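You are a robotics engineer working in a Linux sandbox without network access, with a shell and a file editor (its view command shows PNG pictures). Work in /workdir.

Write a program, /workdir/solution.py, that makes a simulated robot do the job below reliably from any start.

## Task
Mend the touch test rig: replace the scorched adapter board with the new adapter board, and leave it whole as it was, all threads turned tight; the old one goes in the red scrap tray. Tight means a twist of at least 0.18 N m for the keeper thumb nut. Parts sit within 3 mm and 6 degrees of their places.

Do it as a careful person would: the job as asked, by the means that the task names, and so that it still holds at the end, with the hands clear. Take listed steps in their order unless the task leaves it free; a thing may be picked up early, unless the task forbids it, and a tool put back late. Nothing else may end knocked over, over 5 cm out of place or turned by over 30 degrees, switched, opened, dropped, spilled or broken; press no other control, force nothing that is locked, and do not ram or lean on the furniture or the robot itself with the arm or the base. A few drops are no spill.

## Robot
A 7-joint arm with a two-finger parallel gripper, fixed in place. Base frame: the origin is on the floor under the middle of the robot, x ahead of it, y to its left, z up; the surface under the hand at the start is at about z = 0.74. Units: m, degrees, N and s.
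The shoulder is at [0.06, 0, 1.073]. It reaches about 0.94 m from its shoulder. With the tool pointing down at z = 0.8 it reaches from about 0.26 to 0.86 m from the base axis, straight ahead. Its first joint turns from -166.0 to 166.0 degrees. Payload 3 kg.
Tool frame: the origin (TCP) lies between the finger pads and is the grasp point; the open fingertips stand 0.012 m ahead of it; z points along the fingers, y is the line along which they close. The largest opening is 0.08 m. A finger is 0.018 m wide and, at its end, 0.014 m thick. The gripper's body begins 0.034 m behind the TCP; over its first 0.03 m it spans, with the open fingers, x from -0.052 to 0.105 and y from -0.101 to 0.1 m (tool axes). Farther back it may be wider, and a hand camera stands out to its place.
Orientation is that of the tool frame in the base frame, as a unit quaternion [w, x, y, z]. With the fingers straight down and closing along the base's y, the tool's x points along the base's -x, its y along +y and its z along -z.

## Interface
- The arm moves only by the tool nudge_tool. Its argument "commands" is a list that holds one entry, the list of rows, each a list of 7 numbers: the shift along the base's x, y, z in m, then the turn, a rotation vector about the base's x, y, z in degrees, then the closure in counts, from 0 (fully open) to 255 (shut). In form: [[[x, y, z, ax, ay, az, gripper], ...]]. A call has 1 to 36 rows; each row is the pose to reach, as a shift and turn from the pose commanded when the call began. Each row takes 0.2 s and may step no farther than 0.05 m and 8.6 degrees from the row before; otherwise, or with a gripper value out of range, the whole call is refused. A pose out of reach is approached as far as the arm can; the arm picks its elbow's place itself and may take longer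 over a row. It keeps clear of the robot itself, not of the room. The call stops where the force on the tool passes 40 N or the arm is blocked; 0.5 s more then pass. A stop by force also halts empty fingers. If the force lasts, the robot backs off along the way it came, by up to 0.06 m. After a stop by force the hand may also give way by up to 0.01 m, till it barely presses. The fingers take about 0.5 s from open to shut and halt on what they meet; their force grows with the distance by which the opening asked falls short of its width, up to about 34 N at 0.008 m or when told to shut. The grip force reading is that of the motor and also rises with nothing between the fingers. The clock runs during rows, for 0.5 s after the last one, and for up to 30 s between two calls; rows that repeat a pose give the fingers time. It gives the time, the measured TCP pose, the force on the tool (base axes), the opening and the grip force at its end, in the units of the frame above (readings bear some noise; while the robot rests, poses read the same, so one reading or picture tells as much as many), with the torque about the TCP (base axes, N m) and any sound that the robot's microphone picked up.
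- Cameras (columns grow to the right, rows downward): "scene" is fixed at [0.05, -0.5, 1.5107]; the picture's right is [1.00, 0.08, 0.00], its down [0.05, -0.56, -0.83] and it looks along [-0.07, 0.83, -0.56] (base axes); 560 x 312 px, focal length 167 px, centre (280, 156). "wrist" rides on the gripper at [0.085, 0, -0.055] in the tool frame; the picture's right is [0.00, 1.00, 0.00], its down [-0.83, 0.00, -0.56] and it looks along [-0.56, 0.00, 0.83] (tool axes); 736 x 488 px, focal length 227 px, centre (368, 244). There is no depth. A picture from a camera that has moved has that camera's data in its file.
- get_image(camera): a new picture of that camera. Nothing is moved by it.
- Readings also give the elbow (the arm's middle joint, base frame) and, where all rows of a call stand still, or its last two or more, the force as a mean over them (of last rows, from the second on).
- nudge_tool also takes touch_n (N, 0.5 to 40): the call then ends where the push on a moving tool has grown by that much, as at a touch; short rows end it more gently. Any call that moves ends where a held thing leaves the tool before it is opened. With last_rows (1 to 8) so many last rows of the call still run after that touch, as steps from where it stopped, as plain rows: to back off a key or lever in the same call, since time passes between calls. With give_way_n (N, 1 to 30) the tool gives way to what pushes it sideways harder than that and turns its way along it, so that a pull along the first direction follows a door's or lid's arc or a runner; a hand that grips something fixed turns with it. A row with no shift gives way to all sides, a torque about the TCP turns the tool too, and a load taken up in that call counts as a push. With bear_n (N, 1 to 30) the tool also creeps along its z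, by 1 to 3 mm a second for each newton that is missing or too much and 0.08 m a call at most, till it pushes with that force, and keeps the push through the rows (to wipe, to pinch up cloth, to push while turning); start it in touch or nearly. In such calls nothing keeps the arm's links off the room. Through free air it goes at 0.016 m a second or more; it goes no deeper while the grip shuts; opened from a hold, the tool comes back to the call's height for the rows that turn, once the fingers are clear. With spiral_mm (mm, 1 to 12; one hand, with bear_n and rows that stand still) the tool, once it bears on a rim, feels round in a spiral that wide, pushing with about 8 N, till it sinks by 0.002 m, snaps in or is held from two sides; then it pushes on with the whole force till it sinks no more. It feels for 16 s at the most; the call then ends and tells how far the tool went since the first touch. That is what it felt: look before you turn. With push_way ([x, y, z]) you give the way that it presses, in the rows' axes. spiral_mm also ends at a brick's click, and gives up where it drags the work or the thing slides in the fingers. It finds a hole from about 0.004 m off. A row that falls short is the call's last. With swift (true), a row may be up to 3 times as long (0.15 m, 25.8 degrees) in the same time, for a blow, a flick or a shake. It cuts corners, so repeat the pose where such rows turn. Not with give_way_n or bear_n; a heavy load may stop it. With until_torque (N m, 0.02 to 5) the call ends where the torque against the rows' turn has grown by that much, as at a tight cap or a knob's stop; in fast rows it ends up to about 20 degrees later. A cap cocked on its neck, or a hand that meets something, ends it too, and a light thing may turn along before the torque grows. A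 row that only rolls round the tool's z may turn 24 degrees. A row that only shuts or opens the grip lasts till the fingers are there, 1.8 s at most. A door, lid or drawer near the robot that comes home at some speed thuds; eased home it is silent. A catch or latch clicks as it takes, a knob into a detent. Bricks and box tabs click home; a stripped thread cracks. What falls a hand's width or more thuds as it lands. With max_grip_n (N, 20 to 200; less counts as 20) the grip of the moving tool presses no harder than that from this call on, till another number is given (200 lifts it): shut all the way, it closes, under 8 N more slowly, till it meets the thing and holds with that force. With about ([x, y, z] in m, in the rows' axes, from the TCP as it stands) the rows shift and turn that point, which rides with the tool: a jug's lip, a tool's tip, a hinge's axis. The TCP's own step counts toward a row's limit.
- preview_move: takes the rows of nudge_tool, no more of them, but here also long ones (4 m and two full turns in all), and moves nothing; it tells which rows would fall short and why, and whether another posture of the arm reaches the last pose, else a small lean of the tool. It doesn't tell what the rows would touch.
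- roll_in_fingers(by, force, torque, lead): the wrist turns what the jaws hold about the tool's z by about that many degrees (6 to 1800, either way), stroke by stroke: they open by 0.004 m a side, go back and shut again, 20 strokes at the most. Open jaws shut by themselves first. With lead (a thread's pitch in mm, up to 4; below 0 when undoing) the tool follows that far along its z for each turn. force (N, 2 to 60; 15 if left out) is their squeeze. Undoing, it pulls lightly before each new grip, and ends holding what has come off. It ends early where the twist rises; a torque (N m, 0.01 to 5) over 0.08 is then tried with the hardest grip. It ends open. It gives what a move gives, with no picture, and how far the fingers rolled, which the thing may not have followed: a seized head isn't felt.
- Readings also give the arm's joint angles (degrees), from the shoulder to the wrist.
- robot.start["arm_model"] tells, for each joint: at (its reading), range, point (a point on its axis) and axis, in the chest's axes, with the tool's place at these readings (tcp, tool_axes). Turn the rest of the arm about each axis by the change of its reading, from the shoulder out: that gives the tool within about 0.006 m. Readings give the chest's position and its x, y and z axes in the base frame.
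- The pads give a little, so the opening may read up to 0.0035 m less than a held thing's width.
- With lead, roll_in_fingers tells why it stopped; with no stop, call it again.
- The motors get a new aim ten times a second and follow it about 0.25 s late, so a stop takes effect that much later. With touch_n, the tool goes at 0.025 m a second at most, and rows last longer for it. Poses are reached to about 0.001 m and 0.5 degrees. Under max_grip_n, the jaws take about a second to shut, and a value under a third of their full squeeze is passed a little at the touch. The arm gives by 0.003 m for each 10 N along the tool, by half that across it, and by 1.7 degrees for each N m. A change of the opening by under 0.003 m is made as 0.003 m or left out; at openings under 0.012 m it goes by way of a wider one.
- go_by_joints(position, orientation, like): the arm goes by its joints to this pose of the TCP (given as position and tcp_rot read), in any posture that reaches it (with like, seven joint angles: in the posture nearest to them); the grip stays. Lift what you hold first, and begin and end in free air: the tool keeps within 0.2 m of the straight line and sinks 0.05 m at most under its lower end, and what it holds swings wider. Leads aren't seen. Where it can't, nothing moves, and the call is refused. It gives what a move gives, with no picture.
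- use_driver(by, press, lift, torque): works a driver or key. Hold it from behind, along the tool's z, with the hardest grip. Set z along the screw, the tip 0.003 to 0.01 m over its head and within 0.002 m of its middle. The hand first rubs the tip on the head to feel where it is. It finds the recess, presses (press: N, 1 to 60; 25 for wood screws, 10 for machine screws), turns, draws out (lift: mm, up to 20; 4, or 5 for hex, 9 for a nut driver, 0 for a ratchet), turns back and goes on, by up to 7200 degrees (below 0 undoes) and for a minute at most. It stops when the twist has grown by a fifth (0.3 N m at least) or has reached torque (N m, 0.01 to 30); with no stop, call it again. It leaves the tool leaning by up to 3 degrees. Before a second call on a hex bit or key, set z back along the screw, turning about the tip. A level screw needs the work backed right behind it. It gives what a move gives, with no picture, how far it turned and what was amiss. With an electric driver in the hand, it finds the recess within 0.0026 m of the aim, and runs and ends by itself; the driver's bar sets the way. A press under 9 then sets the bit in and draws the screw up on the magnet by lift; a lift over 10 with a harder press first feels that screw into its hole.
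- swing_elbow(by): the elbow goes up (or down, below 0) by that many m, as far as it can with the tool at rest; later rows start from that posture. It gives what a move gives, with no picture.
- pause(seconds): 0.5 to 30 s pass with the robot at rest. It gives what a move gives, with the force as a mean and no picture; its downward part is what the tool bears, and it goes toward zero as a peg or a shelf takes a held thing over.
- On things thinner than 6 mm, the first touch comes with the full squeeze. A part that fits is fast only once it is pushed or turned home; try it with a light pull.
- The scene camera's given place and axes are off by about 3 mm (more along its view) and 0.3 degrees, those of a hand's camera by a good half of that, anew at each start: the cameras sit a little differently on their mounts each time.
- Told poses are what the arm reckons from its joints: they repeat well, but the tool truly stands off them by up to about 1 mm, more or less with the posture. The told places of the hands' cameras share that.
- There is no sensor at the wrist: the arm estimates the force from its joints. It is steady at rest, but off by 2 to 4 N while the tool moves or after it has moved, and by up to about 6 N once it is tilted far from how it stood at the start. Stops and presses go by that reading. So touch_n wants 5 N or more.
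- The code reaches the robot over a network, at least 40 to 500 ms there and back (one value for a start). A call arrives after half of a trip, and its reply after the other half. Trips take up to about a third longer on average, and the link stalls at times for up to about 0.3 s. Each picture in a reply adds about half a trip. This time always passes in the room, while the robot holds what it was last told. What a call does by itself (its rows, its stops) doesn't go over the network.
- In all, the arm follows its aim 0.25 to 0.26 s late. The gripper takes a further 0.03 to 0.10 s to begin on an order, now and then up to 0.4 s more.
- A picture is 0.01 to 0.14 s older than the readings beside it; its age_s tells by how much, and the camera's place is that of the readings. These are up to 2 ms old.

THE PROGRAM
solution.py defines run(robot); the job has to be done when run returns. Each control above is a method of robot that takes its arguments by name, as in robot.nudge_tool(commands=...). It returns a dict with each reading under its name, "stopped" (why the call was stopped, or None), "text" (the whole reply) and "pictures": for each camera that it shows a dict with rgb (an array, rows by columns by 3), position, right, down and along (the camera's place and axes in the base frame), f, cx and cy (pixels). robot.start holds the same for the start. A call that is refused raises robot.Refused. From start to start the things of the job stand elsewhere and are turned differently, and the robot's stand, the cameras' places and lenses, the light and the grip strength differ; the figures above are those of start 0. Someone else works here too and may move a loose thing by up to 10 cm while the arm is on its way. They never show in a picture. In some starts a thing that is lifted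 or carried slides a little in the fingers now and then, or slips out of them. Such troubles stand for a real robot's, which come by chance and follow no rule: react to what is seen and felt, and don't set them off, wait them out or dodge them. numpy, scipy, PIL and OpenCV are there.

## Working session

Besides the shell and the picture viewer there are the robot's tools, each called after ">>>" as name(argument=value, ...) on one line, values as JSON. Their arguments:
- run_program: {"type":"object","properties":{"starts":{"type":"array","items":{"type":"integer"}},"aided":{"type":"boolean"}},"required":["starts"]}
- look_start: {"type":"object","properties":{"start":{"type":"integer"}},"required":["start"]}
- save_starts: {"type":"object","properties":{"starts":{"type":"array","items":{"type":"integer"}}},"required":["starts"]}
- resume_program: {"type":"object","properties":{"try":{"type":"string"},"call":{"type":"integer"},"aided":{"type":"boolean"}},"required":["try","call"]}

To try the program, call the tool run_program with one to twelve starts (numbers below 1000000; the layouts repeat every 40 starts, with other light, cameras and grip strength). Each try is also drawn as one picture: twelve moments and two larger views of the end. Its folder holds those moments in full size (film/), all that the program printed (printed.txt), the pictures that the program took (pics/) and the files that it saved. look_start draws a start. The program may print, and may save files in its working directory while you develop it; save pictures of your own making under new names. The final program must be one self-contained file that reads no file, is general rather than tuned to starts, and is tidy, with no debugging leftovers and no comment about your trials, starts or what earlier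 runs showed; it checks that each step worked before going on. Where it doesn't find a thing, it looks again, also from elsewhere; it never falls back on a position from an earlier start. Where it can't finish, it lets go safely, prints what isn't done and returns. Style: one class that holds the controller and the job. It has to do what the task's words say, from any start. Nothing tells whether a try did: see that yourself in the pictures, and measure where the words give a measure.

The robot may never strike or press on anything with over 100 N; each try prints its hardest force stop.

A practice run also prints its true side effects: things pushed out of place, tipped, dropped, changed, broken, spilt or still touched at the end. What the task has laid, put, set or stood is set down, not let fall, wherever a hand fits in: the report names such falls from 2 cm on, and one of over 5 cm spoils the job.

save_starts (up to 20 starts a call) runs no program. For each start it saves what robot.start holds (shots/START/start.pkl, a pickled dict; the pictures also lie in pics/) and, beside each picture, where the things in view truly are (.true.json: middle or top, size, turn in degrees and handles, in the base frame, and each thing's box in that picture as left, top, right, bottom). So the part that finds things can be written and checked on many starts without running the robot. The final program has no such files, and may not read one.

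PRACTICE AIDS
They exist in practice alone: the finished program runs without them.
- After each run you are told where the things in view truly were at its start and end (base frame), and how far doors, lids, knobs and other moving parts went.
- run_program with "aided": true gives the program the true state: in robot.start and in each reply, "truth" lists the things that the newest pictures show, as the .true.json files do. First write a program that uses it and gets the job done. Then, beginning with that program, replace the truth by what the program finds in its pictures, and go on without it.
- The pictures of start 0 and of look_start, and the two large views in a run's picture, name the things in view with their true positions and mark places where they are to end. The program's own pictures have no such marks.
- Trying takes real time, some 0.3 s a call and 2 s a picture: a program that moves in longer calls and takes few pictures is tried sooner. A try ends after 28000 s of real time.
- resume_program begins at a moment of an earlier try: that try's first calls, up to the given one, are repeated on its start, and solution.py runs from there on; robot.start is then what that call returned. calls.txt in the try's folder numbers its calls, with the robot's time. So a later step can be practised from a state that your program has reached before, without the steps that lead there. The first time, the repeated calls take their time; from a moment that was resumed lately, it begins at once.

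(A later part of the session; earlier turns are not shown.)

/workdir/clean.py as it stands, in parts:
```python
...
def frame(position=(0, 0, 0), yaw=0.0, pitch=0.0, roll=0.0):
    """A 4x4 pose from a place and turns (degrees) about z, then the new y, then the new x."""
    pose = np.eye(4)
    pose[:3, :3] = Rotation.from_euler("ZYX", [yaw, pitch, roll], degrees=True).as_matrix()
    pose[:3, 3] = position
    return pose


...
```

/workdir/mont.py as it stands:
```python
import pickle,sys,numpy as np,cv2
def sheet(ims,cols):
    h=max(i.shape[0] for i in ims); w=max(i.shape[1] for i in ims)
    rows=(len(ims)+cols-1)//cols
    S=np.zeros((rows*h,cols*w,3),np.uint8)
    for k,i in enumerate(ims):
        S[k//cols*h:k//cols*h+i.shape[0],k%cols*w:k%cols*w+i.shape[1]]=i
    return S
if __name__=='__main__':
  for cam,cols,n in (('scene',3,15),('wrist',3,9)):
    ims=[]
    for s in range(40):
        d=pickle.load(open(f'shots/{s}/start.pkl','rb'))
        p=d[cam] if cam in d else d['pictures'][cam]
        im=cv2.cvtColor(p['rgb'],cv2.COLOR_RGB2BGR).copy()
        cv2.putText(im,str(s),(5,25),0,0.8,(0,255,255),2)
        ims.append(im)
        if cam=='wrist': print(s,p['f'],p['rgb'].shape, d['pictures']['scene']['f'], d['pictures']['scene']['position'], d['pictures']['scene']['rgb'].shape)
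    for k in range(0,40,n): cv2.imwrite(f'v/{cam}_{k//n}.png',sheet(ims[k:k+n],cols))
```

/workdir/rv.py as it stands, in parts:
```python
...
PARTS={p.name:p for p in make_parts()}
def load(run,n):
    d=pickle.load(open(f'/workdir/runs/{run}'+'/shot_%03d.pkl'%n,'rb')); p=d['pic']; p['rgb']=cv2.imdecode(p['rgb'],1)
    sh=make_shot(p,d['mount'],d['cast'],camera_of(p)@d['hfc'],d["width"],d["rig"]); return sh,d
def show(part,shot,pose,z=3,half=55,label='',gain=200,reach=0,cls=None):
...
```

```bash
cd /workdir && sed -n 258,440p src/d_job.py
```

```text
        first = np.degrees(np.median([np.arctan2(y, x) for x, y in seen])) if seen else 0.0
        height = max(self.hand[2, 3], 1.02)
        for bearing in [np.clip(first, -70, 70)] + sorted(range(-90, 91, 30), key=lambda bearing: abs(bearing - first)):
            self.travel(self.from_polar(bearing, 0.47, height))
            shot = self.look()
            label, quality = search(LABEL, shot, [RIG_TOP], lambda place, _: norm(place - self.shoulder) < 0.95, [FLAT])
            if quality > 0.75:
                if label[:3, 0] @ (label[:3, 3] - self.shoulder) < 0:
                    label = label @ frame(yaw=180)
                self.rig = label @ inv(LABEL.seat)
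                self.place_parts()
                if self.calibrate():
                    return
                self.rig = None
        raise RuntimeError("the rig isn't to be seen")

    def place_parts(self):
        for part in (self.guard, self.nut, self.bar, self.old):
            part.pose, part.steady = self.rig @ part.seat, True

    def calibrate(self):
        """From three views of the label: the rig's exact place, how the camera sits and the colour of the light."""
        shots = []
        for yaw in (-60, 0, 70):
            self.travel(self.rig @ frame((-0.02, 0, 0.095), yaw))
            shots.append(self.look())
        label = self.rig @ LABEL.seat
        change, met = align(LABEL, shots,
                            lambda change, shot: inv(shot.told @ twist(change[6:])) @ label @ twist(change),
                            (10, 10, 0, 0, 0, 5, 2, 2, 3, 0.3, 0.3, 0.3), (12, 8, 4, 2))
        if met < 0.8:
            return False
        self.mount, label = twist(change[6:]), label @ twist(change)
        self.rig = label @ inv(LABEL.seat)
        self.place_parts()
        paper = apply(inv(shots[1].camera) @ label, spread_over(0.9 * LABEL.solids[0][1], 0.003))
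        white = np.percentile(sample(shots[1].image, project(shots[1], paper)[None])[0], 70, axis=0)
        self.cast = self.cast * white / white.mean()
        return True

    def look_round(self):
        """Find the rig, and from high above it whatever stands around it."""
        self.find_rig()
        self.travel(self.within_reach(self.rig @ frame((-0.05, 0.05, 0.22))))
        shot = self.look()
        self.find_leaflet(shot)
        for part in (self.tray, self.new):
            self.sight(part, shot)

    def find_leaflet(self, shot):
        """Note the line (x for each y of the rig's frame) at which the leaflet behind the rig rises from the bench."""
        white = (shot.colours["white"] * shot.free > 0.9).astype(np.uint8)
        paper = cv2.morphologyEx(white, cv2.MORPH_OPEN, np.ones((5, 5)))
        _, labels, stats, _ = cv2.connectedComponentsWithStats(paper)
        pixels = np.argwhere(paper * (stats[labels, cv2.CC_STAT_AREA] > 400))[:, ::-1]
        places = apply(inv(self.rig), on_level(shot, pixels, TABLE))[:, :2]
        places = places[(np.abs(places - (0.17, 0.03)) < (0.11, 0.37)).all(1)]
        if len(places) > 500:
            plan = np.zeros((200, 50), np.uint8)
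            fill(plan, (places + (0, 0.5)) / 0.005, 1)
            plan[:, -1] = 1
            self.leaflet = np.arange(200) * 0.005 - 0.5, cv2.erode(plan.argmax(1) * 0.005, np.ones((7, 1))).ravel()

    def may_lie(self, part, place, level):
        """Whether the part could lie at this place: on the bench or the rig, not too far from where it was, and not
        where its look-alike is."""
        x, y, _ = apply(inv(self.rig), place)
        inside = self.inset(place)
        alike = [other for other in self.parts if other is not part and other.steady and other.colours == part.colours
                 and other is not self.tray]
        return -0.45 < x < 0.125 and abs(y) < 0.6 and (inside > -0.02 if level > TABLE else inside < 0.005) \
            and (part.pose is None or norm(part.pose[:2, 3] - place[:2]) < 0.25) \
            and all(norm(other.pose[:2, 3] - place[:2]) > 0.03 for other in alike)

    def sight(self, part, shot):
        """Look for the part in a picture, first where it was last. True if it is there; its pose is then noted."""
        pose, quality = (None, 0.0) if part.pose is None else self.fit(part, [shot], FLAT)
        if quality < 0.8:
            found = search(part, shot, LEVELS, lambda place, level: self.may_lie(part, place, level),
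                           [FLAT] if part is self.tray else [FLAT, TILTED])
            if found[1] > quality + 0.03:
                pose, quality = found
        if quality < GOOD_FIT:
            return False
        part.pose = turned_like(pose, self.rig if part.pose is None else part.pose, part.period)
        return True

    def scan(self, part, skip=0):
        """Look for the part all over the bench, the nearest views to its last place first, or after `skip` others."""
        views = [self.rig @ frame((x, y, 0.19), yaw) for x, y, yaw in (
            (-0.06, 0.04, 0), (-0.08, 0.3, 0), (-0.08, -0.22, 0),
            (-0.2, 0.05, 0), (-0.04, 0.12, 70), (-0.04, -0.02, -60))]
        last = self.rig if part.pose is None else part.pose
        views.sort(key=lambda view: gap(view, last)[0])
        for view in views[skip:] + views[:skip]:
            self.travel(self.within_reach(view))
            shot = self.look()
            if self.sight(part, self.past_held(shot) if self.held else shot):
                return
        raise RuntimeError(f"the {part.name} isn't to be seen")

    def within_reach(self, hand):
        """The nearest pose toward the robot that the arm can take and that is clear of everything."""
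        bearing, radius, height, yaw = self.polar(hand)[:4]
        for radius in np.arange(max(radius, 0.33), 0.3, -0.01):
            hand = self.from_polar(bearing, radius, height, np.clip(yaw, -80, 190))
            if self.reachable(hand) and self.clearance(hand, 0.015) > 0.018:
                break
        return hand

    def survey(self, part):
        """Measure from two sides just how a loose part lies. What one side alone shows is forgotten again."""
        last, part.steady = part.pose, False
        for attempt, yaws in enumerate(((-30, 40), (-55, 15), (70, 0), (-15, 55))):
            if attempt or last is None:
                part.pose = last
                self.scan(part, max(attempt - 1, 0))
            shots = []
            for yaw in yaws:
                bearing, radius, height = self.polar(part.pose)[:3]
                self.travel(self.within_reach(self.from_polar(bearing, radius + 0.015, height + 0.1, yaw)))
                shots.append(self.look())
                if not self.sight(part, shots[-1]):
                    break
            else:
                pose, quality = self.fit(part, shots, TILTED)
                if tilt_of(pose) < part.tilt_noise:
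                    part.pose = levelled(part, pose)
                    pose, quality = self.fit(part, shots, (3, 3, 3, 0, 0, 6))
                if quality > GOOD_FIT:
                    part.pose, part.steady = pose if last is None else turned_like(pose, last, part.period), True
                    return
        raise RuntimeError(f"it isn't clear how the {part.name} lies")

    def confirm(self, part):
        """Check with a new picture that the part lies about where it is thought to, and note just where. Less is asked
        of the picture each time that a survey has had to settle the matter, as this view may be a poor one."""
        pose, quality = self.fit(part, [self.look()], FLAT)
        distance, angle = gap(pose, part.pose)
        part.steady = quality > 0.62 - 0.12 * part.doubts and distance < 0.005 and (angle < 8 or not part.period)
        part.doubts = 0 if part.steady else part.doubts + 1
        if part.steady and quality > 0.72:
            part.pose = pose if part.period else frame(pose[:3, 3]) @ frame(-part.pose[:3, 3]) @ part.pose
        return part.steady

    def see_hold(self, shot):
        """Note how far the held part has sunk in the fingers by now."""
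        start = max((shifted(self.hold, dz=dz) for dz in np.arange(-0.012, 0.007, 0.002)),
                    key=lambda hold: agreement(self.held, shot, shot.hand @ hold))
        view = inv(shot.camera) @ shot.hand
        change, met = align(self.held, [shot], lambda change, _: view @ twist(change) @ start, SUNK, (4, 3, 2))
        if np.sqrt(met * agreement(self.held, shot, shot.hand @ twist(change) @ start)) > GOOD_FIT:
            self.hold = shifted(start, dz=change[2] / 1000)

    # ------------------------------------------------------------ handling

    def lose(self, why):
        """Note that the held part is gone, and let go of whatever the fingers have shut on instead."""
        part, self.held = self.held, None
        part.pose, part.steady = self.hand @ self.hold, False
        self.set_opening(self.hold_width + 0.014)
        raise InterruptedError(f"the {part.name} {why}")

    def approach(self, part, hand, opening):
        """Go to just short of this pose of the hand, and make sure that the part still lies there."""
        self.opening = opening
        self.travel(hand @ frame((0, 0, 0.04)))
        if not self.confirm(part):
            raise InterruptedError(f"the {part.name} isn't where it was")

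    def drag(self, part):
        """Draw a part along the bench with the shut fingertips pressing lightly on its top."""
        hand, way = self.plan_drag(part)
        self.approach(part, hand, 0.04)
        self.set_opening(0)
        self.move(shifted(hand, dz=0.01), 0.005)
        self.feel(hand, (0, 0, -1), 0.008)
        pressed = shifted(self.hand, dz=-0.003)
        self.follow([pressed] + self.line(pressed, shifted(pressed, *way), 0.004))
        self.move(shifted(self.hand, dz=0.03), 0.005)
        self.set_opening(0.04)
        part.pose, part.steady, part.missed = shifted(part.pose, *way), False, []
```

```bash
cd /workdir && cat src/0_head.py src/a_geometry.py src/b_models.py
```

```text
"""Mend the touch test rig: swap the scorched adapter board for the new one and close the rig up again.

Poses are 4x4 matrices in the base frame. The hand's frame is the tool's frame turned over, so that its z points up
when the fingers point down. A part's frame lies in the middle of its foot and, when the part is in its place, has the
rig's axes: x away from the robot, y to the left, z up. The rig's own frame lies on its top, in the middle of the rim.
"""
from itertools import product
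from types import SimpleNamespace

import cv2
import numpy as np
from numpy.linalg import inv, norm
from scipy.spatial.transform import Rotation


# ---------------------------------------------------------------- geometry

def frame(position=(0, 0, 0), yaw=0.0, pitch=0.0, roll=0.0):
    """A 4x4 pose from a place and turns (degrees) about z, then the new y, then the new x."""
    pose = np.eye(4)
    pose[:3, :3] = Rotation.from_euler("ZYX", [yaw, pitch, roll], degrees=True).as_matrix()
    pose[:3, 3] = position
    return pose


def twist(change):
    """A small motion as a pose: a shift in mm and a rotation vector in degrees."""
    pose = np.eye(4)
    pose[:3, :3] = Rotation.from_rotvec(change[3:6], degrees=True).as_matrix()
    pose[:3, 3] = np.asarray(change[:3]) / 1000
    return pose


def apply(pose, points):
    return np.asarray(points, float) @ pose[:3, :3].T + pose[:3, 3]


def shifted(pose, dx=0.0, dy=0.0, dz=0.0):
    """The pose moved along the base's axes."""
    return frame((dx, dy, dz)) @ pose


def yaw_of(pose):
    """The heading of a pose, taken from its y axis, which a tool and a part have in common."""
    return np.degrees(np.arctan2(-pose[0, 1], pose[1, 1]))


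def tilt_of(pose):
    return np.degrees(np.arccos(np.clip(pose[2, 2], -1, 1)))


def gap(a, b):
    """The distance (m) and the angle (degrees) between two poses."""
    turn = Rotation.from_matrix(a[:3, :3].T @ b[:3, :3]).magnitude()
    return norm(a[:3, 3] - b[:3, 3]), np.degrees(turn)


def wrap(angle, period=360.0):
    return (angle + period / 2) % period - period / 2


def turned_like(pose, other, period):
    """Of the poses in which a thing with this symmetry looks the same, the one that is turned most like another."""
    turn = yaw_of(other) - yaw_of(pose)
    return pose @ frame(yaw=turn - wrap(turn, period) if period else turn)


def box(x0, x1, y0, y1, z0, z1):
    """The corners of a box whose bounds are given in mm."""
    return np.array([(x, y, z) for x in (x0, x1) for y in (y0, y1) for z in (z0, z1)]) / 1000


def disc(x, y, radius, z0, z1):
    """The corners of an upright cylinder whose measures are given in mm."""
    angles = np.linspace(0, 2 * np.pi, 24, endpoint=False)
    return np.array([(x + radius * np.cos(a), y + radius * np.sin(a), z) for a in angles for z in (z0, z1)]) / 1000


# ---------------------------------------------------------------- what the things look like

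def make_part(name, colours, solids, bulk, grips=(), seat=None, period=360, tilt_noise=12.0, on_edge=None):
    """A thing to be found. It is told by its `colours`; `solids` are the convex pieces that show, `bulk` the boxes it
    fills, `grips` the ways to hold it, the plainest first, `seat` its place in the rig, `period` its symmetry,
    `tilt_noise` the tilt that the pictures can't tell from none and `on_edge` how else it may stand after a fall."""
    return SimpleNamespace(name=name, colours=colours, solids=solids, heart=solids[0][1].mean(0), bulk=bulk,
                           grips=grips, seat=None if seat is None else frame(seat), period=period,
                           tilt_noise=tilt_noise, stances=[frame()] + ([] if on_edge is None else [on_edge]),
                           pose=None, steady=False, doubts=0, missed=[])


def make_grip(place, depth, yaw, width, cost, slack=0.0, stance=np.eye(4)):
    """A way to hold a part that stands so: the hand's pose in its frame, how deep the fingertips then reach down its
    sides, the width held, and how far the hand may shift along it."""
    return SimpleNamespace(pose=inv(stance) @ frame(np.array(place) / 1000, yaw), depth=depth / 1000,
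                           width=width / 1000, cost=cost, slack=slack / 1000)


def make_board(name, marks, connector):
    solids = [("green", box(-22, 22, -28, 28, 4.4, 6)), ("yellow", box(-22.1, 22.1, -28.1, -16.9, 5.9, 6.1)), marks,
              (connector, box(-15.8, 15.8, 11.1, 24.9, 6, 17.7))]
    by_connector = ((0, 14, 0, 10), (180, 14, 20, 10), (90, 32, 30, 5), (-90, 32, 30, 5))
    by_edges = ((90, 44, 90, 15), (-90, 44, 90, 15), (0, 56, 100, 10), (180, 56, 100, 10))
    grips = [make_grip((0, 18, 21), 8.7, *way) for way in by_connector]
    grips += [make_grip((0, 0, 14), 4, *way) for way in by_edges]
    return make_part(name, ("green", "yellow"), solids, [box(-22, 22, -28, 28, 0, 7), box(-16, 16, 11, 25, 0, 18)],
                     grips, (0, 0.02, 0), tilt_noise=2.5)


def make_parts():
    guard = make_part("guard", ("black",), [("black", box(-6, 6, -17.55, 17.55, 37.4, 51))],
                      [box(-29, 29, -54, 54, 0, 37), box(-7, 7, -18, 18, 0, 51)],
                      [make_grip((0, 0, 51), 12, 0, 36, 0), make_grip((0, 0, 51), 12, 180, 36, 20)], (0, 0, 0), 180)
    nut = make_part("thumb nut", ("yellow",),
                    [("yellow", disc(0, 0, 13, 3.9, 14.4)), ("plain", disc(0, 0, 3.15, 15, 15.1))],
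                    [box(-13, 13, -13, 13, 0, 15)],
                    [make_grip((0, 0, 14.5), 12, wrap(yaw), 26, abs(wrap(yaw)) / 100) for yaw in range(0, 360, 30)],
                    (0, -0.024, 0.015), 0)
    holes = [("plain", disc(0, -0.6, 3.75, 8.9, 9)), ("plain", disc(0, -18.6, 3.2, 8.9, 9))]
    on_edge = frame((-0.0045, 0, 0.01), pitch=90)
    grips = [make_grip((0, 0, 14), 7, *way) for way in ((90, 20, 0, 12), (-90, 20, 20, 12), (0, 49, 40), (180, 49, 50))]
    grips += [make_grip((0, 0, 23), 9, yaw, 9, 60, 14, on_edge) for yaw in (90, -90)]
    bar = make_part("keeper bar", ("red",), [("red", box(-9.95, 9.95, -24.45, 24.45, 0.2, 9))] + holes,
                    [box(-10, 10, -24.5, 24.5, 0, 9)], grips, (0, -0.0235, 0.006), on_edge=on_edge)
    old = make_board("scorched board", ("plain", disc(0, -5, 15, 6.2, 6.4)), "brown")
    new = make_board("new board", ("plain", box(-6, 6, -10, 2, 6.2, 7.4)), "pale")
    rounded = np.vstack([disc(x, y, 12, 0, 25) for x in (-33, 33) for y in (-43, 43)])
    tray = make_part("scrap tray", ("red",), [("red", rounded)], [box(-45, 45, -55, 55, 0, 25)], period=180)
    return guard, nut, bar, old, new, tray


def levelled(part, pose):
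    """The part's pose with the tilt taken out."""
    return frame(apply(pose, part.heart), yaw_of(pose)) @ frame(-part.heart)


def finger_shapes(width):
    """The two fingers at this opening as convex pieces in the hand's frame."""
    half = 500 * width
    pad = box(-9, 9, half, half + 15, -12, 15)
    link = np.vstack([box(-9, 9, half + 6, half + 15, 6, 6), box(-10, 10, half + 8, half + 26.5, 22, 36)])
    return [piece * (1, side, 1) for piece in (pad, link) for side in (1, -1)]


def spread_over(corners, spacing):
    """Points all over the underside of a box, and its corners."""
    low, high = corners.min(0), corners.max(0)
    xs, ys = (np.linspace(low[k], high[k], 2 + int((high[k] - low[k]) / spacing)) for k in (0, 1))
    return np.vstack([corners, [(x, y, low[2]) for x in xs for y in ys]])


def finger_points(width):
    """Points all over the two fingertips at this opening, and the corners of the fingers behind them."""
    shapes = finger_shapes(width)
    return np.vstack([spread_over(pad, 0.003) for pad in shapes[:2]] + shapes[2:])


def hand_on(grip, shift, rise, lean, roll):
    """The hand's pose in the part's frame for a variant of a grip; it leans and rolls about the fingertips."""
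    tips = (shift * grip.slack, 0, rise - 0.012 + 0.009 * abs(np.sin(np.radians(lean))))
    return grip.pose @ frame(tips, 0, lean, roll) @ frame((0, 0, 0.012))


def spares(part, hand, opening):
    """Whether the fingers stay out of the part, with the hand at this pose in its frame."""
    tips = apply(hand, finger_points(opening))
    return not any(((tips > corners.min(0)) & (tips < corners.max(0))).all(1).any() for corners in part.bulk)


TABLE = 0.74
RIG_TOP = TABLE + 0.036
LEVELS = (TABLE, RIG_TOP, RIG_TOP + 0.012)
LABEL = make_part("label", ("white",), [("white", box(-20.2, 20.2, -55.25, 55.25, 0.3, 0.4))], [],
                  seat=(-0.06625, 0, 0), period=180)
HOUSING = box(-95, 93, -65, 183, -36, 0)
FIXTURES = [HOUSING,
            box(-61, 61, 89, 97, 0, 6),             # the phone's clamps
            box(-61, 61, 168, 176, 0, 6),
            box(-12, 12, -78, 198, -36, -29),       # feet
            box(60, 85, -50, 50, 0, 5),             # lamps
            box(-35, 35, -60, 60, 0, 7),            # rim
            box(-3, 3, -27, -21, 0, 28),            # stud
            box(-3, 3, -44, -38, 0, 15),            # pin
            box(-76, -44, 285, 329, -36, -23.5)]    # stand for new boards
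LEAFLET_SLOPE = 1.4
GUARD_LANE = [(-0.062, -0.005, 0.02), (-0.062, -0.135, 0.0)]
PALM = np.vstack([spread_over(corners, 0.008) for corners in (
    box(-20, 20, -102, 102, 33, 33), box(-31, 31, -104, 104, 60, 95), box(20, 54, -22, 22, 38, 85),   # body
    box(-107, -70, -15, 15, 47, 80), box(-70, -20, -7, 7, 57, 90))] + [disc(0, 0, 88, 100, 100)])     # camera, wrist
TURN_OVER = np.diag([-1.0, 1.0, -1.0, 1.0])
PITCH, THREAD = 0.001, 0.006                # the stud's pitch, and how far the nut runs on it
NUT_OPEN = 0.037                            # the opening at which the fingers swing round the nut
STROKE = (-70, 100)                         # the hand's yaws between which it turns the nut
TIGHT = 0.25                                # the twist (N m) asked of the nut, with a margin for the reading
FLAT = (4, 4, 0, 0, 0, 6)                   # how far a fit may stray (mm, degrees): for a part that lies flat,
TILTED = (6, 6, 6, 12, 12, 8)               # for one that may lie anyhow,
SUNK = (0, 0.2, 3, 0, 0, 0)                 # and for one in the fingers
GOOD_FIT = 0.55
ON_EDGE = 47                                # the tilt from which a part counts as standing on edge
```

```bash
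cd /workdir && cat src/c_vision.py; cat rv.py; cat src/z_dev.py
```

```text
# ---------------------------------------------------------------- vision

def ramp(value, low, high):
    return np.clip((value - low) / (high - low), 0, 1)


def camera_of(picture):
    pose = frame(picture["position"])
    axes = np.column_stack([picture[axis] for axis in ("right", "down", "along")])
    pose[:3, :3] = Rotation.from_matrix(axes).as_matrix()
    return pose


def make_shot(picture, mount, cast, hand=None, width=0.0, rig=None):
    """A picture with its camera's corrected pose, colour maps and the pixels that the hand leaves free. Black that
    catches the light looks dark grey, so that counts as black too, except against the rig's grey housing."""
    told = camera_of(picture)
    image = cv2.GaussianBlur(np.asarray(picture["rgb"], np.float32), (0, 0), 0.7) / np.float32(cast)
    mat = (image[..., 2] > 2.2 * image[..., 0]) & (image[..., 2] > 60)
    image /= np.median(image[mat][:, 2]) / 0.83 if mat.sum() > 3000 else 165.0
    r, g, b = cv2.split(image + 0.01)
    high, low = np.maximum(np.maximum(r, g), b), np.minimum(np.minimum(r, g), b)
    colours = {
        "blue": ramp(b / r, 1.7, 2.2) * ramp(b / g, 1.15, 1.3) * ramp(b, 0.12, 0.2),
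        "green": np.maximum(ramp(g / r, 1.2, 1.45) * ramp(g / b, 1.05, 1.25) * ramp(g, 0.1, 0.16),
                            ramp(g - r, 0.04, 0.09) * ramp(g - b, 0.02, 0.06)),
        "yellow": ramp(b / g, 0.78, 0.55) * ramp(g / r, 0.58, 0.7) * ramp(g / r, 1.15, 1.0) * ramp(r, 0.25, 0.4),
        "red": ramp(g / r, 0.72, 0.54) * ramp(b / g, 0.35, 0.5) * ramp(r, 0.1, 0.18),
        "brown": ramp(g / r, 0.95, 0.88) * ramp(g / r, 0.55, 0.65) * ramp(r, 0.85, 0.7) * ramp(b / g, 0.45, 0.55),
        "white": ramp(low / high, 0.68, 0.78) * ramp(low, 0.48, 0.62),
        "pale": ramp(low / high, 0.6, 0.75) * ramp(low, 0.2, 0.5),
        "glare": ramp(low / high, 0.6, 0.75) * ramp(low, 0.4, 0.6),
        "black": ramp(high, 0.36, 0.26) * ramp(low / high, 0.5, 0.65),
    }
    bright_red = colours["red"] * ramp(r, 0.25, 0.45)
    colours["plain"] = 1 - np.maximum(np.maximum(colours["green"], colours["yellow"]), bright_red)
    shot = SimpleNamespace(image=image, colours=colours, told=told, camera=told @ mount, hand=hand, f=picture["f"],
                           centre=np.array([picture["cx"], picture["cy"]]) - 0.5, free=np.ones(r.shape, np.uint8))
    if hand is not None:
        for solid in finger_shapes(width + 0.001) + [box(-20, 50, -100, 100, 34, 40)]:
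            fill(shot.free, project(shot, apply(inv(shot.camera) @ hand, solid)), 0)
        shot.free = cv2.erode(shot.free, np.ones((3, 3), np.uint8))
    if rig is not None:
        grey = ramp(high, 0.56, 0.46) * ramp(low / high, 0.76, 0.85) * ramp(b / r, 0.92, 1.0)
        colours["black"] = np.maximum(colours["black"], grey * beside(shot, rig, HOUSING))
    return shot


def masked(shot, free):
    """The picture with no more than these pixels left free."""
    return SimpleNamespace(**{**vars(shot), "free": shot.free * free})


def project(shot, points):
    """Pixels of points that are given in the camera's frame."""
    return shot.centre + shot.f * points[..., :2] / np.maximum(points[..., 2:], 0.005)


def on_level(shot, pixels, height):
    """Where the rays through these pixels meet a level plane; NaN where they don't."""
    flat = (np.asarray(pixels, float) - shot.centre) / shot.f
    rays = np.concatenate([flat, np.ones_like(flat[..., :1])], -1) @ shot.camera[:3, :3].T
    down = np.where(rays[..., 2:] < -0.05, rays[..., 2:], np.nan)
    return shot.camera[:3, 3] + rays * (height - shot.camera[2, 3]) / down


def sample(image, pixels):
    pixels = np.asarray(pixels, np.float32)
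    return cv2.remap(image, pixels[..., 0], pixels[..., 1], cv2.INTER_LINEAR)


def fill(image, pixels, value):
    hull = cv2.convexHull(np.clip(np.round(pixels * 16), -1e5, 1e5).astype(np.int32))
    cv2.fillConvexPoly(image, hull, value, cv2.LINE_8, 4)


def beside(shot, pose, corners):
    """The pixels that a box at this pose leaves free. It may reach behind the camera."""
    points = apply(inv(shot.camera) @ pose, np.vstack([spread_over(level, 0.02) for level in (corners, corners[1::2])]))
    free = np.ones_like(shot.free)
    if (points[:, 2] > 0.01).any():
        fill(free, project(shot, points[points[:, 2] > 0.01]), 0)
    return free


def render(part, shot, view):
    """Which solid of the part each pixel shows (0 for none), with the part's pose in the camera's frame."""
    eye = inv(view)[2, 3]
    drawn = np.zeros(shot.free.shape, np.uint8)
    order = sorted(range(len(part.solids)), key=lambda i: np.sign(eye) * part.solids[i][1][:, 2].mean())
    for i in order:
        fill(drawn, project(shot, apply(view, part.solids[i][1])), i + 1)
    return drawn


def agreement(part, shot, pose):
    """How well the part, drawn at this pose, covers its colours in the picture: from 0 to 1."""
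    view = inv(shot.camera) @ pose
    drawn = render(part, shot, view)
    left, top, wide, high = cv2.boundingRect(drawn)
    if wide == 0 or view[2, 3] < 0.03:
        return 0.0
    margin = 2 + max(wide, high) // 8
    window = np.s_[max(top - margin, 0):top + high + margin, max(left - margin, 0):left + wide + margin]
    drawn, free = drawn[window], shot.free[window] > 0
    if (free & (drawn > 0)).sum() < 0.3 * (drawn > 0).sum():
        return 0.0
    names = np.array([""] + [colour for colour, _ in part.solids])
    common = either = 0.0
    for colour in set(names[1:]):
        model, seen = (names == colour)[drawn] & free, shot.colours[colour][window] * free
        seen = np.where(model, np.maximum(seen, 0.5 * shot.colours["glare"][window]), seen * (colour in part.colours))
        common += seen[model].sum()
        either += model.sum() + seen[~model].sum()
    return common / max(either, 1.0)


def find_edges(part, shot, view, reach):
    """Match points on the outlines of the part's solids with colour edges at most `reach` pixels off."""
    drawn = render(part, shot, view)
    steps = np.arange(-reach - 2, reach + 2.1, 0.5)
    found, sought = [], 0
    for number, (colour, corners) in enumerate(part.solids, 1):
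        pixels = project(shot, apply(view, corners))
        hull = cv2.convexHull(pixels.astype(np.float32), returnPoints=False).ravel()
        points, normals = [], []
        for i, j in zip(hull, np.roll(hull, -1)):
            along = pixels[j] - pixels[i]
            count = int(np.clip(np.round(norm(along) / 2), 1, 40))
            share = (np.arange(count) + 0.5) / count
            share = share[1:-1] if count > 4 else share
            points += [corners[i] + s * (corners[j] - corners[i]) for s in share]
            normals += [np.array([along[1], -along[0]]) / max(norm(along), 1e-9)] * len(share)
        points, normals = np.array(points), np.array(normals)
        lines = project(shot, apply(view, points))[:, None] + steps[:, None] * normals[:, None]
        middle = len(steps) // 2
        shown = (sample(drawn, np.round(lines[:, [middle - 3]]))[:, 0] == number) \
            & (sample(shot.free, np.round(lines[:, middle - 4:middle + 5])).min(1) > 0)
        sought += shown.sum()
        profile, inside = sample(shot.image, lines), sample(shot.colours[colour], lines)
        slope = norm(profile[:, 2:] - profile[:, :-2], axis=2)[:, 2:-2]
        peak = (slope[:, 1:-1] >= slope[:, :-2]) & (slope[:, 1:-1] > slope[:, 2:])
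        score = peak * np.sqrt(slope[:, 1:-1]) * (inside[:, :-8] - inside[:, 8:])
        score /= 1 + (steps[4:-4] / reach) ** 2
        for k in np.flatnonzero(shown & (score.max(1) > 0.04)):
            best = score[k].argmax()
            before, top, after = slope[k, best:best + 3]
            offset = 0.25 * (before - after) / (before - 2 * top + after)
            found.append([*points[k], *normals[k], normals[k] @ lines[k, best + 4] + offset])
    return np.array(found).reshape(-1, 6), sought


def align(part, shots, view_of, spread, reaches=(8, 5, 3, 2)):
    """Fit parameters so that the part's outlines meet the pictures' edges.

    view_of(parameters, shot) is the part's pose in the camera's frame; spread holds how far each parameter
    may be from zero. Gives the parameters and the share of the outlines that was met.
    """
    spread = np.array(spread, float)
    loose = spread > 0

    def expand(values):
        parameters = np.zeros(len(spread))
        parameters[loose] = values
        return parameters

    def misses(values):
        return np.concatenate([
            (project(shot, apply(view_of(expand(values), shot), edges[:, :3])) * edges[:, 3:5]).sum(1) - edges[:, 5]
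            for shot, (edges, _) in zip(shots, matches)])

    def residuals(values):
        return np.concatenate([weights * misses(values), values / spread[loose]])

    values = np.zeros(loose.sum())
    for reach in reaches:
        matches = [find_edges(part, shot, view_of(expand(values), shot), reach) for shot in shots]
        if sum(len(edges) for edges, _ in matches) < 12:
            return expand(values), 0.0
        for _ in range(4):
            weights = 1 / np.sqrt(1 + (4 * misses(values) / reach) ** 2)
            now = residuals(values)
            slopes = np.column_stack([(residuals(values + 0.01 * unit) - now) / 0.01 for unit in np.eye(len(values))])
            values = values - np.linalg.lstsq(slopes, now, rcond=None)[0]
    return expand(values), (np.abs(misses(values)) < 1).sum() / max(sum(count for _, count in matches), 1)


def refine(part, shots, pose, spread):
    """The pose near this one that fits the pictures best, and how well it does: from 0 to 1."""
    level = frame(pose[:3, 3], yaw_of(pose))
    stance = inv(level) @ pose
    change, met = align(part, shots, lambda change, shot: inv(shot.camera) @ level @ twist(change) @ stance, spread)
    pose = level @ twist(change) @ stance
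    return pose, np.sqrt(met * min(agreement(part, shot, pose) for shot in shots))


def blobs(shot, colours):
    """The middle and the area of each patch of these colours."""
    mask = (sum(shot.colours[colour] for colour in colours) * shot.free > 0.5).astype(np.uint8)
    mask = cv2.morphologyEx(mask, cv2.MORPH_CLOSE, np.ones((3, 3), np.uint8))
    _, _, stats, middles = cv2.connectedComponentsWithStats(mask)
    return [(middle, area) for middle, area in zip(middles[1:], stats[1:, cv2.CC_STAT_AREA]) if area >= 30]


def guesses(part, shot, levels, allowed):
    """Poses at which the part, standing on one of these levels, would make one of the picture's colour patches."""
    keys = np.array([False] + [colour in part.colours for colour, _ in part.solids])
    for (middle, area), level, stance in product(blobs(shot, part.colours), levels, part.stances):
        heart = apply(stance, part.heart)
        place = on_level(shot, middle, level + heart[2])
        if np.isnan(place).any() or not allowed(place, level):
            continue
        for yaw in range(0, max(part.period, 1), 15):
            pose = frame(place, yaw) @ frame(-heart) @ stance
            drawn = cv2.moments((keys[render(part, shot, inv(shot.camera) @ pose)] * shot.free), True)
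            if 0.45 * drawn["m00"] < area < 2.2 * drawn["m00"]:
                centre = np.array([drawn["m10"], drawn["m01"]]) / drawn["m00"]
                pose = shifted(pose, *np.nan_to_num(place - on_level(shot, centre, place[2])))
                yield agreement(part, shot, pose), pose


def search(part, shot, levels, allowed, spreads):
    """The part's best pose anywhere in the picture, and how well it fits."""
    best = sorted(guesses(part, shot, levels, allowed), key=lambda guess: -guess[0])[:4]
    fits = [refine(part, [shot], pose, spread) for (_, pose), spread in product(best, spreads)]
    return max(fits, key=lambda fit: fit[1], default=(None, 0.0))

import pickle,glob
exec(open('/workdir/clean.py').read())
from mont import sheet
PARTS={p.name:p for p in make_parts()}
def load(run,n):
    d=pickle.load(open(f'/workdir/runs/{run}'+'/shot_%03d.pkl'%n,'rb')); p=d['pic']; p['rgb']=cv2.imdecode(p['rgb'],1)
    sh=make_shot(p,d['mount'],d['cast'],camera_of(p)@d['hfc'],d["width"],d["rig"]); return sh,d
def show(part,shot,pose,z=3,half=55,label='',gain=200,reach=0,cls=None):
    view=inv(shot.camera)@pose
    c=project(shot,apply(view,np.vstack([s[1] for s in part.solids]).mean(0))).round().astype(int)
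    M=np.float32([[z,0,-(c[0]-half)*z+(z-1)/2],[0,z,-(c[1]-half)*z+(z-1)/2]])
    src=shot.image if cls is None else np.dstack([shot.colours[cls]]*3)
    im=np.clip(cv2.warpAffine(src*(0.6+0.4*shot.free[...,None]).astype(np.float32),M,(2*half*z,2*half*z),flags=cv2.INTER_CUBIC)[...,::-1]*gain,0,255).astype(np.uint8).copy()
    for col,s in part.solids:
        p=(project(shot,apply(view,s))-c+half)*z+(z-1)/2
        cv2.polylines(im,[cv2.convexHull(np.round(p*16).astype(np.int32))],True,(255,0,255),1,cv2.LINE_AA,4)
    if reach:
        e,_=find_edges(part,shot,view,reach); q=project(shot,apply(view,e[:,:3])); q=q+e[:,3:5]*(e[:,5]-(q*e[:,3:5]).sum(1))[:,None]
        for u in (q-c+half)*z+(z-1)/2: cv2.circle(im,tuple(np.round(u).astype(int).tolist()),1,(255,255,0),-1)
    cv2.putText(im,label,(4,16),0,0.5,(0,255,255),1)
    return im
def full(shot,gain=180,z=1): return cv2.resize(np.clip(shot.image[...,::-1]*gain,0,255).astype(np.uint8),None,fx=z,fy=z)


# ---- dev logging
import pickle, functools, traceback, time
DROP = {'keeper bar': 0.9, 'thumb nut': 0.0}
LIFT = {}
RESUME = None
_log = open('log.txt', 'w'); _n = [0]; _depth = [0]
def L(*a): print('  ' * _depth[0] + ' '.join(str(x) for x in a), file=_log, flush=True)
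def _p(self, T):
    if T is None: return None
    R = inv(self.rig) @ T if self.rig is not None else T
    return '(%.1f %.1f %.1f y%.1f t%.1f)' % (*(R[:3, 3] * 1000), yaw_of(R), tilt_of(R))
def _h(T): return '(%.1f %.1f %.1f r%s)' % (*(T[:3, 3] * 1000), np.round(Rotation.from_matrix(T[:3, :3]).as_rotvec(degrees=True), 1))
def _wrap(name):
    f = getattr(RigMender, name)
    @functools.wraps(f)
    def g(self, *a, **k):
        part = next((x for x in a if hasattr(x, 'bulk')), None)
        if name in _BIG: L('>', name, part.name if part else '', 't=%.0f' % self.reply['clock']); _depth[0] += 1
        before = self.hold
        try: r = f(self, *a, **k)
        except Exception as e:
            if not getattr(e, 'seen', 0): e.seen = 1; L('!!', name, repr(e))
            raise
        finally:
            if name in _BIG: _depth[0] -= 1
        if name in ('sight', 'confirm', 'survey'): L(name, part.name, r, _p(self, part.pose))
        elif name == 'see_hold': L(name, _h(self.hold @ inv(before)), 'SAME' if self.hold is before else 'SLID' if gap(self.hold, before)[0] > 0.002 else '')
        elif name == 'plan_grip': L(name, r and (_h(r[2]), r[0], r[1]))
        elif name == 'plan_drag': L(name, _p(self, r[0]), np.round(inv(self.rig)[:3, :3] @ r[1] * 1000))
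        elif name == 'feel': L(name, 'short %.1f' % (r * 1000), 'off', np.round((inv(a[0]) @ self.hand)[:2, 3] * 1000, 1))
        elif name == 'find_leaflet': L(name, np.round(np.interp(np.arange(-0.3, 0.41, 0.1), *self.leaflet) * 1000))
        elif name == 'pick': L('held', _h(inv(self.hold)), self.width)
        elif name == 'calibrate': L(name, r, _h(self.mount), _h(self.rig), np.round(self.cast, 2))
        elif name in ('has_slid', 'press', 'nut_is_tight') and (r or name != 'has_slid'): L(name, r, _p(self, self.hand))
        return r
    setattr(RigMender, name, g)
_BIG = ('take_off', 'discard', 'install', 'park', 'unscrew', 'screw_on', 'scan', 'regrip')
for _name in _BIG + ('sight', 'confirm', 'survey', 'see_hold', 'plan_grip', 'plan_drag', 'feel', 'pick', 'calibrate', 'find_leaflet', 'press', 'nut_is_tight'):
    if hasattr(RigMender, _name): _wrap(_name)
_refine = refine
def refine(part, shots, pose, spread):
    r = _refine(part, shots, pose, spread)
    import sys
    if sys._getframe(2).f_code.co_name in ('confirm', 'survey'): L('  q=%.2f' % r[1])
    return r
class _Spy:
    def __init__(s, r): s._r = r; s.job = None; s.rows = open('rows.txt', 'w'); s.k = 0
    def __getattr__(s, n): return getattr(s._r, n)
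    def nudge_tool(s, **k):
        import sys, random
        j = s.job; f = sys._getframe(2)
        if DROP and j.held and f.f_code.co_name == 'travel' and len(k['commands'][0]) > 5 and s.__dict__.setdefault('dropped', {}).get(j.held.name, 0) < 3 and random.random() < DROP.get(j.held.name, 0):
            rows = k['commands'][0]; i = random.randrange(1, len(rows) - 2)
            near = [q for q in range(1, len(rows) - 2) if 0.004 < norm(apply(inv(j.rig), (shifted(j.aim, *rows[q - 1][:3]) @ j.hold)[:3, 3])[:2] - (0, -0.024)) < 0.03]
            if near and j.held is j.bar: i = random.choice(near)
            s.dropped[j.held.name] = s.dropped.get(j.held.name, 0) + 1
            k['commands'][0] = rows = rows[:i + 3]
            for row in rows[i:]: row[6] = 255 * (1 - (j.hold_width + 0.008) / 0.08)
            r = s._r.nudge_tool(**k); s._r.nudge_tool(commands=[[[0, 0, 0.004, 0, 0, 0, rows[-1][6]]]])
            r = s._r.nudge_tool(commands=[[[0, 0, 0, 0, 0, 0, 255]] * 2]); r['stopped'] = 'dropped'; s.k += 3
            L('DROP', j.held.name, 'row', i, 'from', np.round(apply(inv(j.rig), (shifted(j.aim, *rows[i + 0][:3]) @ j.hold)[:3, 3]) * 1000), 'w', r['grip_width']); return r
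        if j.held and j.held.name in LIFT and f.f_code.co_name == 'move' and f.f_back.f_code.co_name == 'pick' and 'touch_n' not in k:
            rows = k['commands'][0]; i = LIFT.pop(j.held.name); o = 255 * (1 - (j.hold_width + 0.008) / 0.08)
            if j.held.name == 'keeper bar': k['commands'][0] = [[0] * 6 + [o]] * 2 + [r_[:6] + [o] for r_ in rows[:i]] + [rows[i - 1][:6] + [o]] + [rows[i - 1]] * 3 + rows[i:]
            else: k['commands'][0] = [[0] * 6 + [o]] * 2 + [r_[:6] + [o] for r_ in rows] + [rows[-1][:2] + [rows[-1][2] + 0.004] + rows[-1][3:6] + [o]] * 2 + [rows[-1][:2] + [rows[-1][2] + 0.004] + rows[-1][3:]] * 3
            L('LIFTDROP', j.held.name)
        r = s._r.nudge_tool(**k); s.k += 1
        if k['commands'][0][-1][6] < 200 and getattr(s, 'shut', 0) and len(k['commands'][0]) == 2 and not np.any(k['commands'][0][-1][:6]) and r['grip_width'] < 0.0385 and r['grip_width'] > 0.035: L('twist %.2f' % (s.tz - r['ft_torque'][2]))
        s.shut, s.tz = k['commands'][0][-1][6] > 254, r['ft_torque'][2]
        heard = [x for x in r['text'].split('\n') if x.startswith('heard')]
        print(s.k, r['clock'], len(k['commands'][0]), {a: b for a, b in k.items() if a != 'commands'}, r['position'], r['ft_force'], r['ft_torque'], r['grip_width'], r['gripper_force'], r['joint angles'][6], r['stopped'] or '', heard or '', file=s.rows, flush=True)
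        if heard or (r['stopped'] and not set(k) & {'touch_n', 'until_torque'}): L('* call', s.k, heard, r['stopped'])
        return r
    def get_image(s, **k):
        r = s._r.get_image(**k); s.k += 1; _n[0] += 1; j = s.job
        p = dict(r['pictures']['wrist']); p['rgb'] = cv2.imencode('.png', p['rgb'])[1]
        pickle.dump(dict(pic=p, mount=j.mount, cast=j.cast, width=j.width, rig=j.rig, hfc=j.hand_from_camera, held=j.held and j.held.name, hold=j.hold,
                         poses={q.name: q.pose for q in j.parts}, truth=r.get('truth'), call=s.k), open('shot_%03d.pkl' % _n[0], 'wb'))
        t = ''
        for x in r.get('truth') or []:
            if j.rig is not None and 'centre' in x and 'leaflet' not in x['name']:
                v = (*np.round(apply(inv(j.rig), x['centre']) * 1000).astype(int).tolist(), round(wrap(x['yaw'] + 90 - yaw_of(j.rig))), x['tilt'])
                if s.__dict__.setdefault('last', {}).get(x['name']) != v: t += ' %s%s' % (x['name'].split()[0 if 'board' in x['name'] else -1], v); s.last[x['name']] = v
        L('[pic %d]' % _n[0], t)
        return r
def resume(robot):
    d = pickle.load(open('/workdir/runs/%s/shot_%03d.pkl' % RESUME, 'rb'))
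    spy = _Spy(robot); j = spy.job = object.__new__(RigMender); j.robot = spy
    j.parts = make_parts(); j.guard, j.nut, j.bar, j.old, j.new, j.tray = j.parts; j.note(robot.start); j.aim = j.hand; j.opening = j.width
    j.shoulder = np.array([0.06, 0, 1.073]); j.hand_from_camera, j.mount, j.cast, j.rig = d['hfc'], d['mount'], d['cast'], d['rig']
    j.leaflet = ([0.0], [0.085]); j.held = j.hold = j.hold_width = None
    for p in j.parts: p.pose, p.steady = d['poses'][p.name], p is not j.bar
    try:
        for p in (j.bar, j.nut, j.guard): j.persist(j.install, p)
        j.stand_clear()
    except Exception: L(traceback.format_exc()); print(traceback.format_exc()[-600:])
def run(robot):
    if RESUME: return resume(robot)
    spy = _Spy(robot); job = spy.job = RigMender(spy); t = time.time()
    try: job.mend()
    except Exception: L(traceback.format_exc()); print(traceback.format_exc()[-600:])
    L('end t=%.0f real=%.0f calls=%d' % (job.reply['clock'], time.time() - t, spy.k))
```

```bash
cd /workdir && cat > t35.py <<'E'
exec(open('/workdir/rv.py').read())
ims=[]
for n in (19,20,22,23):
    s,d=load('031_start45',n)
    for x in d['truth']:
        if 'keeper bar' in x['name']: print(n,x)
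    pose=d['rig']@frame((-0.017,0.001,0.006),3)
    ims.append(show(PARTS['keeper bar'],s,pose,z=3,half=70,label=str(n)))
cv2.imwrite('v/a45.png',np.hstack(ims))
E
python t35.py
```

```text
19 {'name': 'keeper bar', 'centre': [0.466, 0.519, 0.786], 'size': [0.049, 0.02, 0.009], 'yaw': -56.0, 'tilt': 0, 'foot_top_z': [0.782, 0.791]}
20 {'name': 'keeper bar', 'centre': [0.466, 0.519, 0.786], 'size': [0.049, 0.02, 0.009], 'yaw': -56.0, 'tilt': 0, 'foot_top_z': [0.782, 0.791]}
22 {'name': 'keeper bar', 'centre': [0.469, 0.519, 0.786], 'size': [0.049, 0.02, 0.009], 'yaw': -42.0, 'tilt': 0, 'foot_top_z': [0.782, 0.791]}
23 {'name': 'keeper bar', 'centre': [0.469, 0.519, 0.786], 'size': [0.049, 0.02, 0.009], 'yaw': -42.0, 'tilt': 0, 'foot_top_z': [0.782, 0.791]}
```

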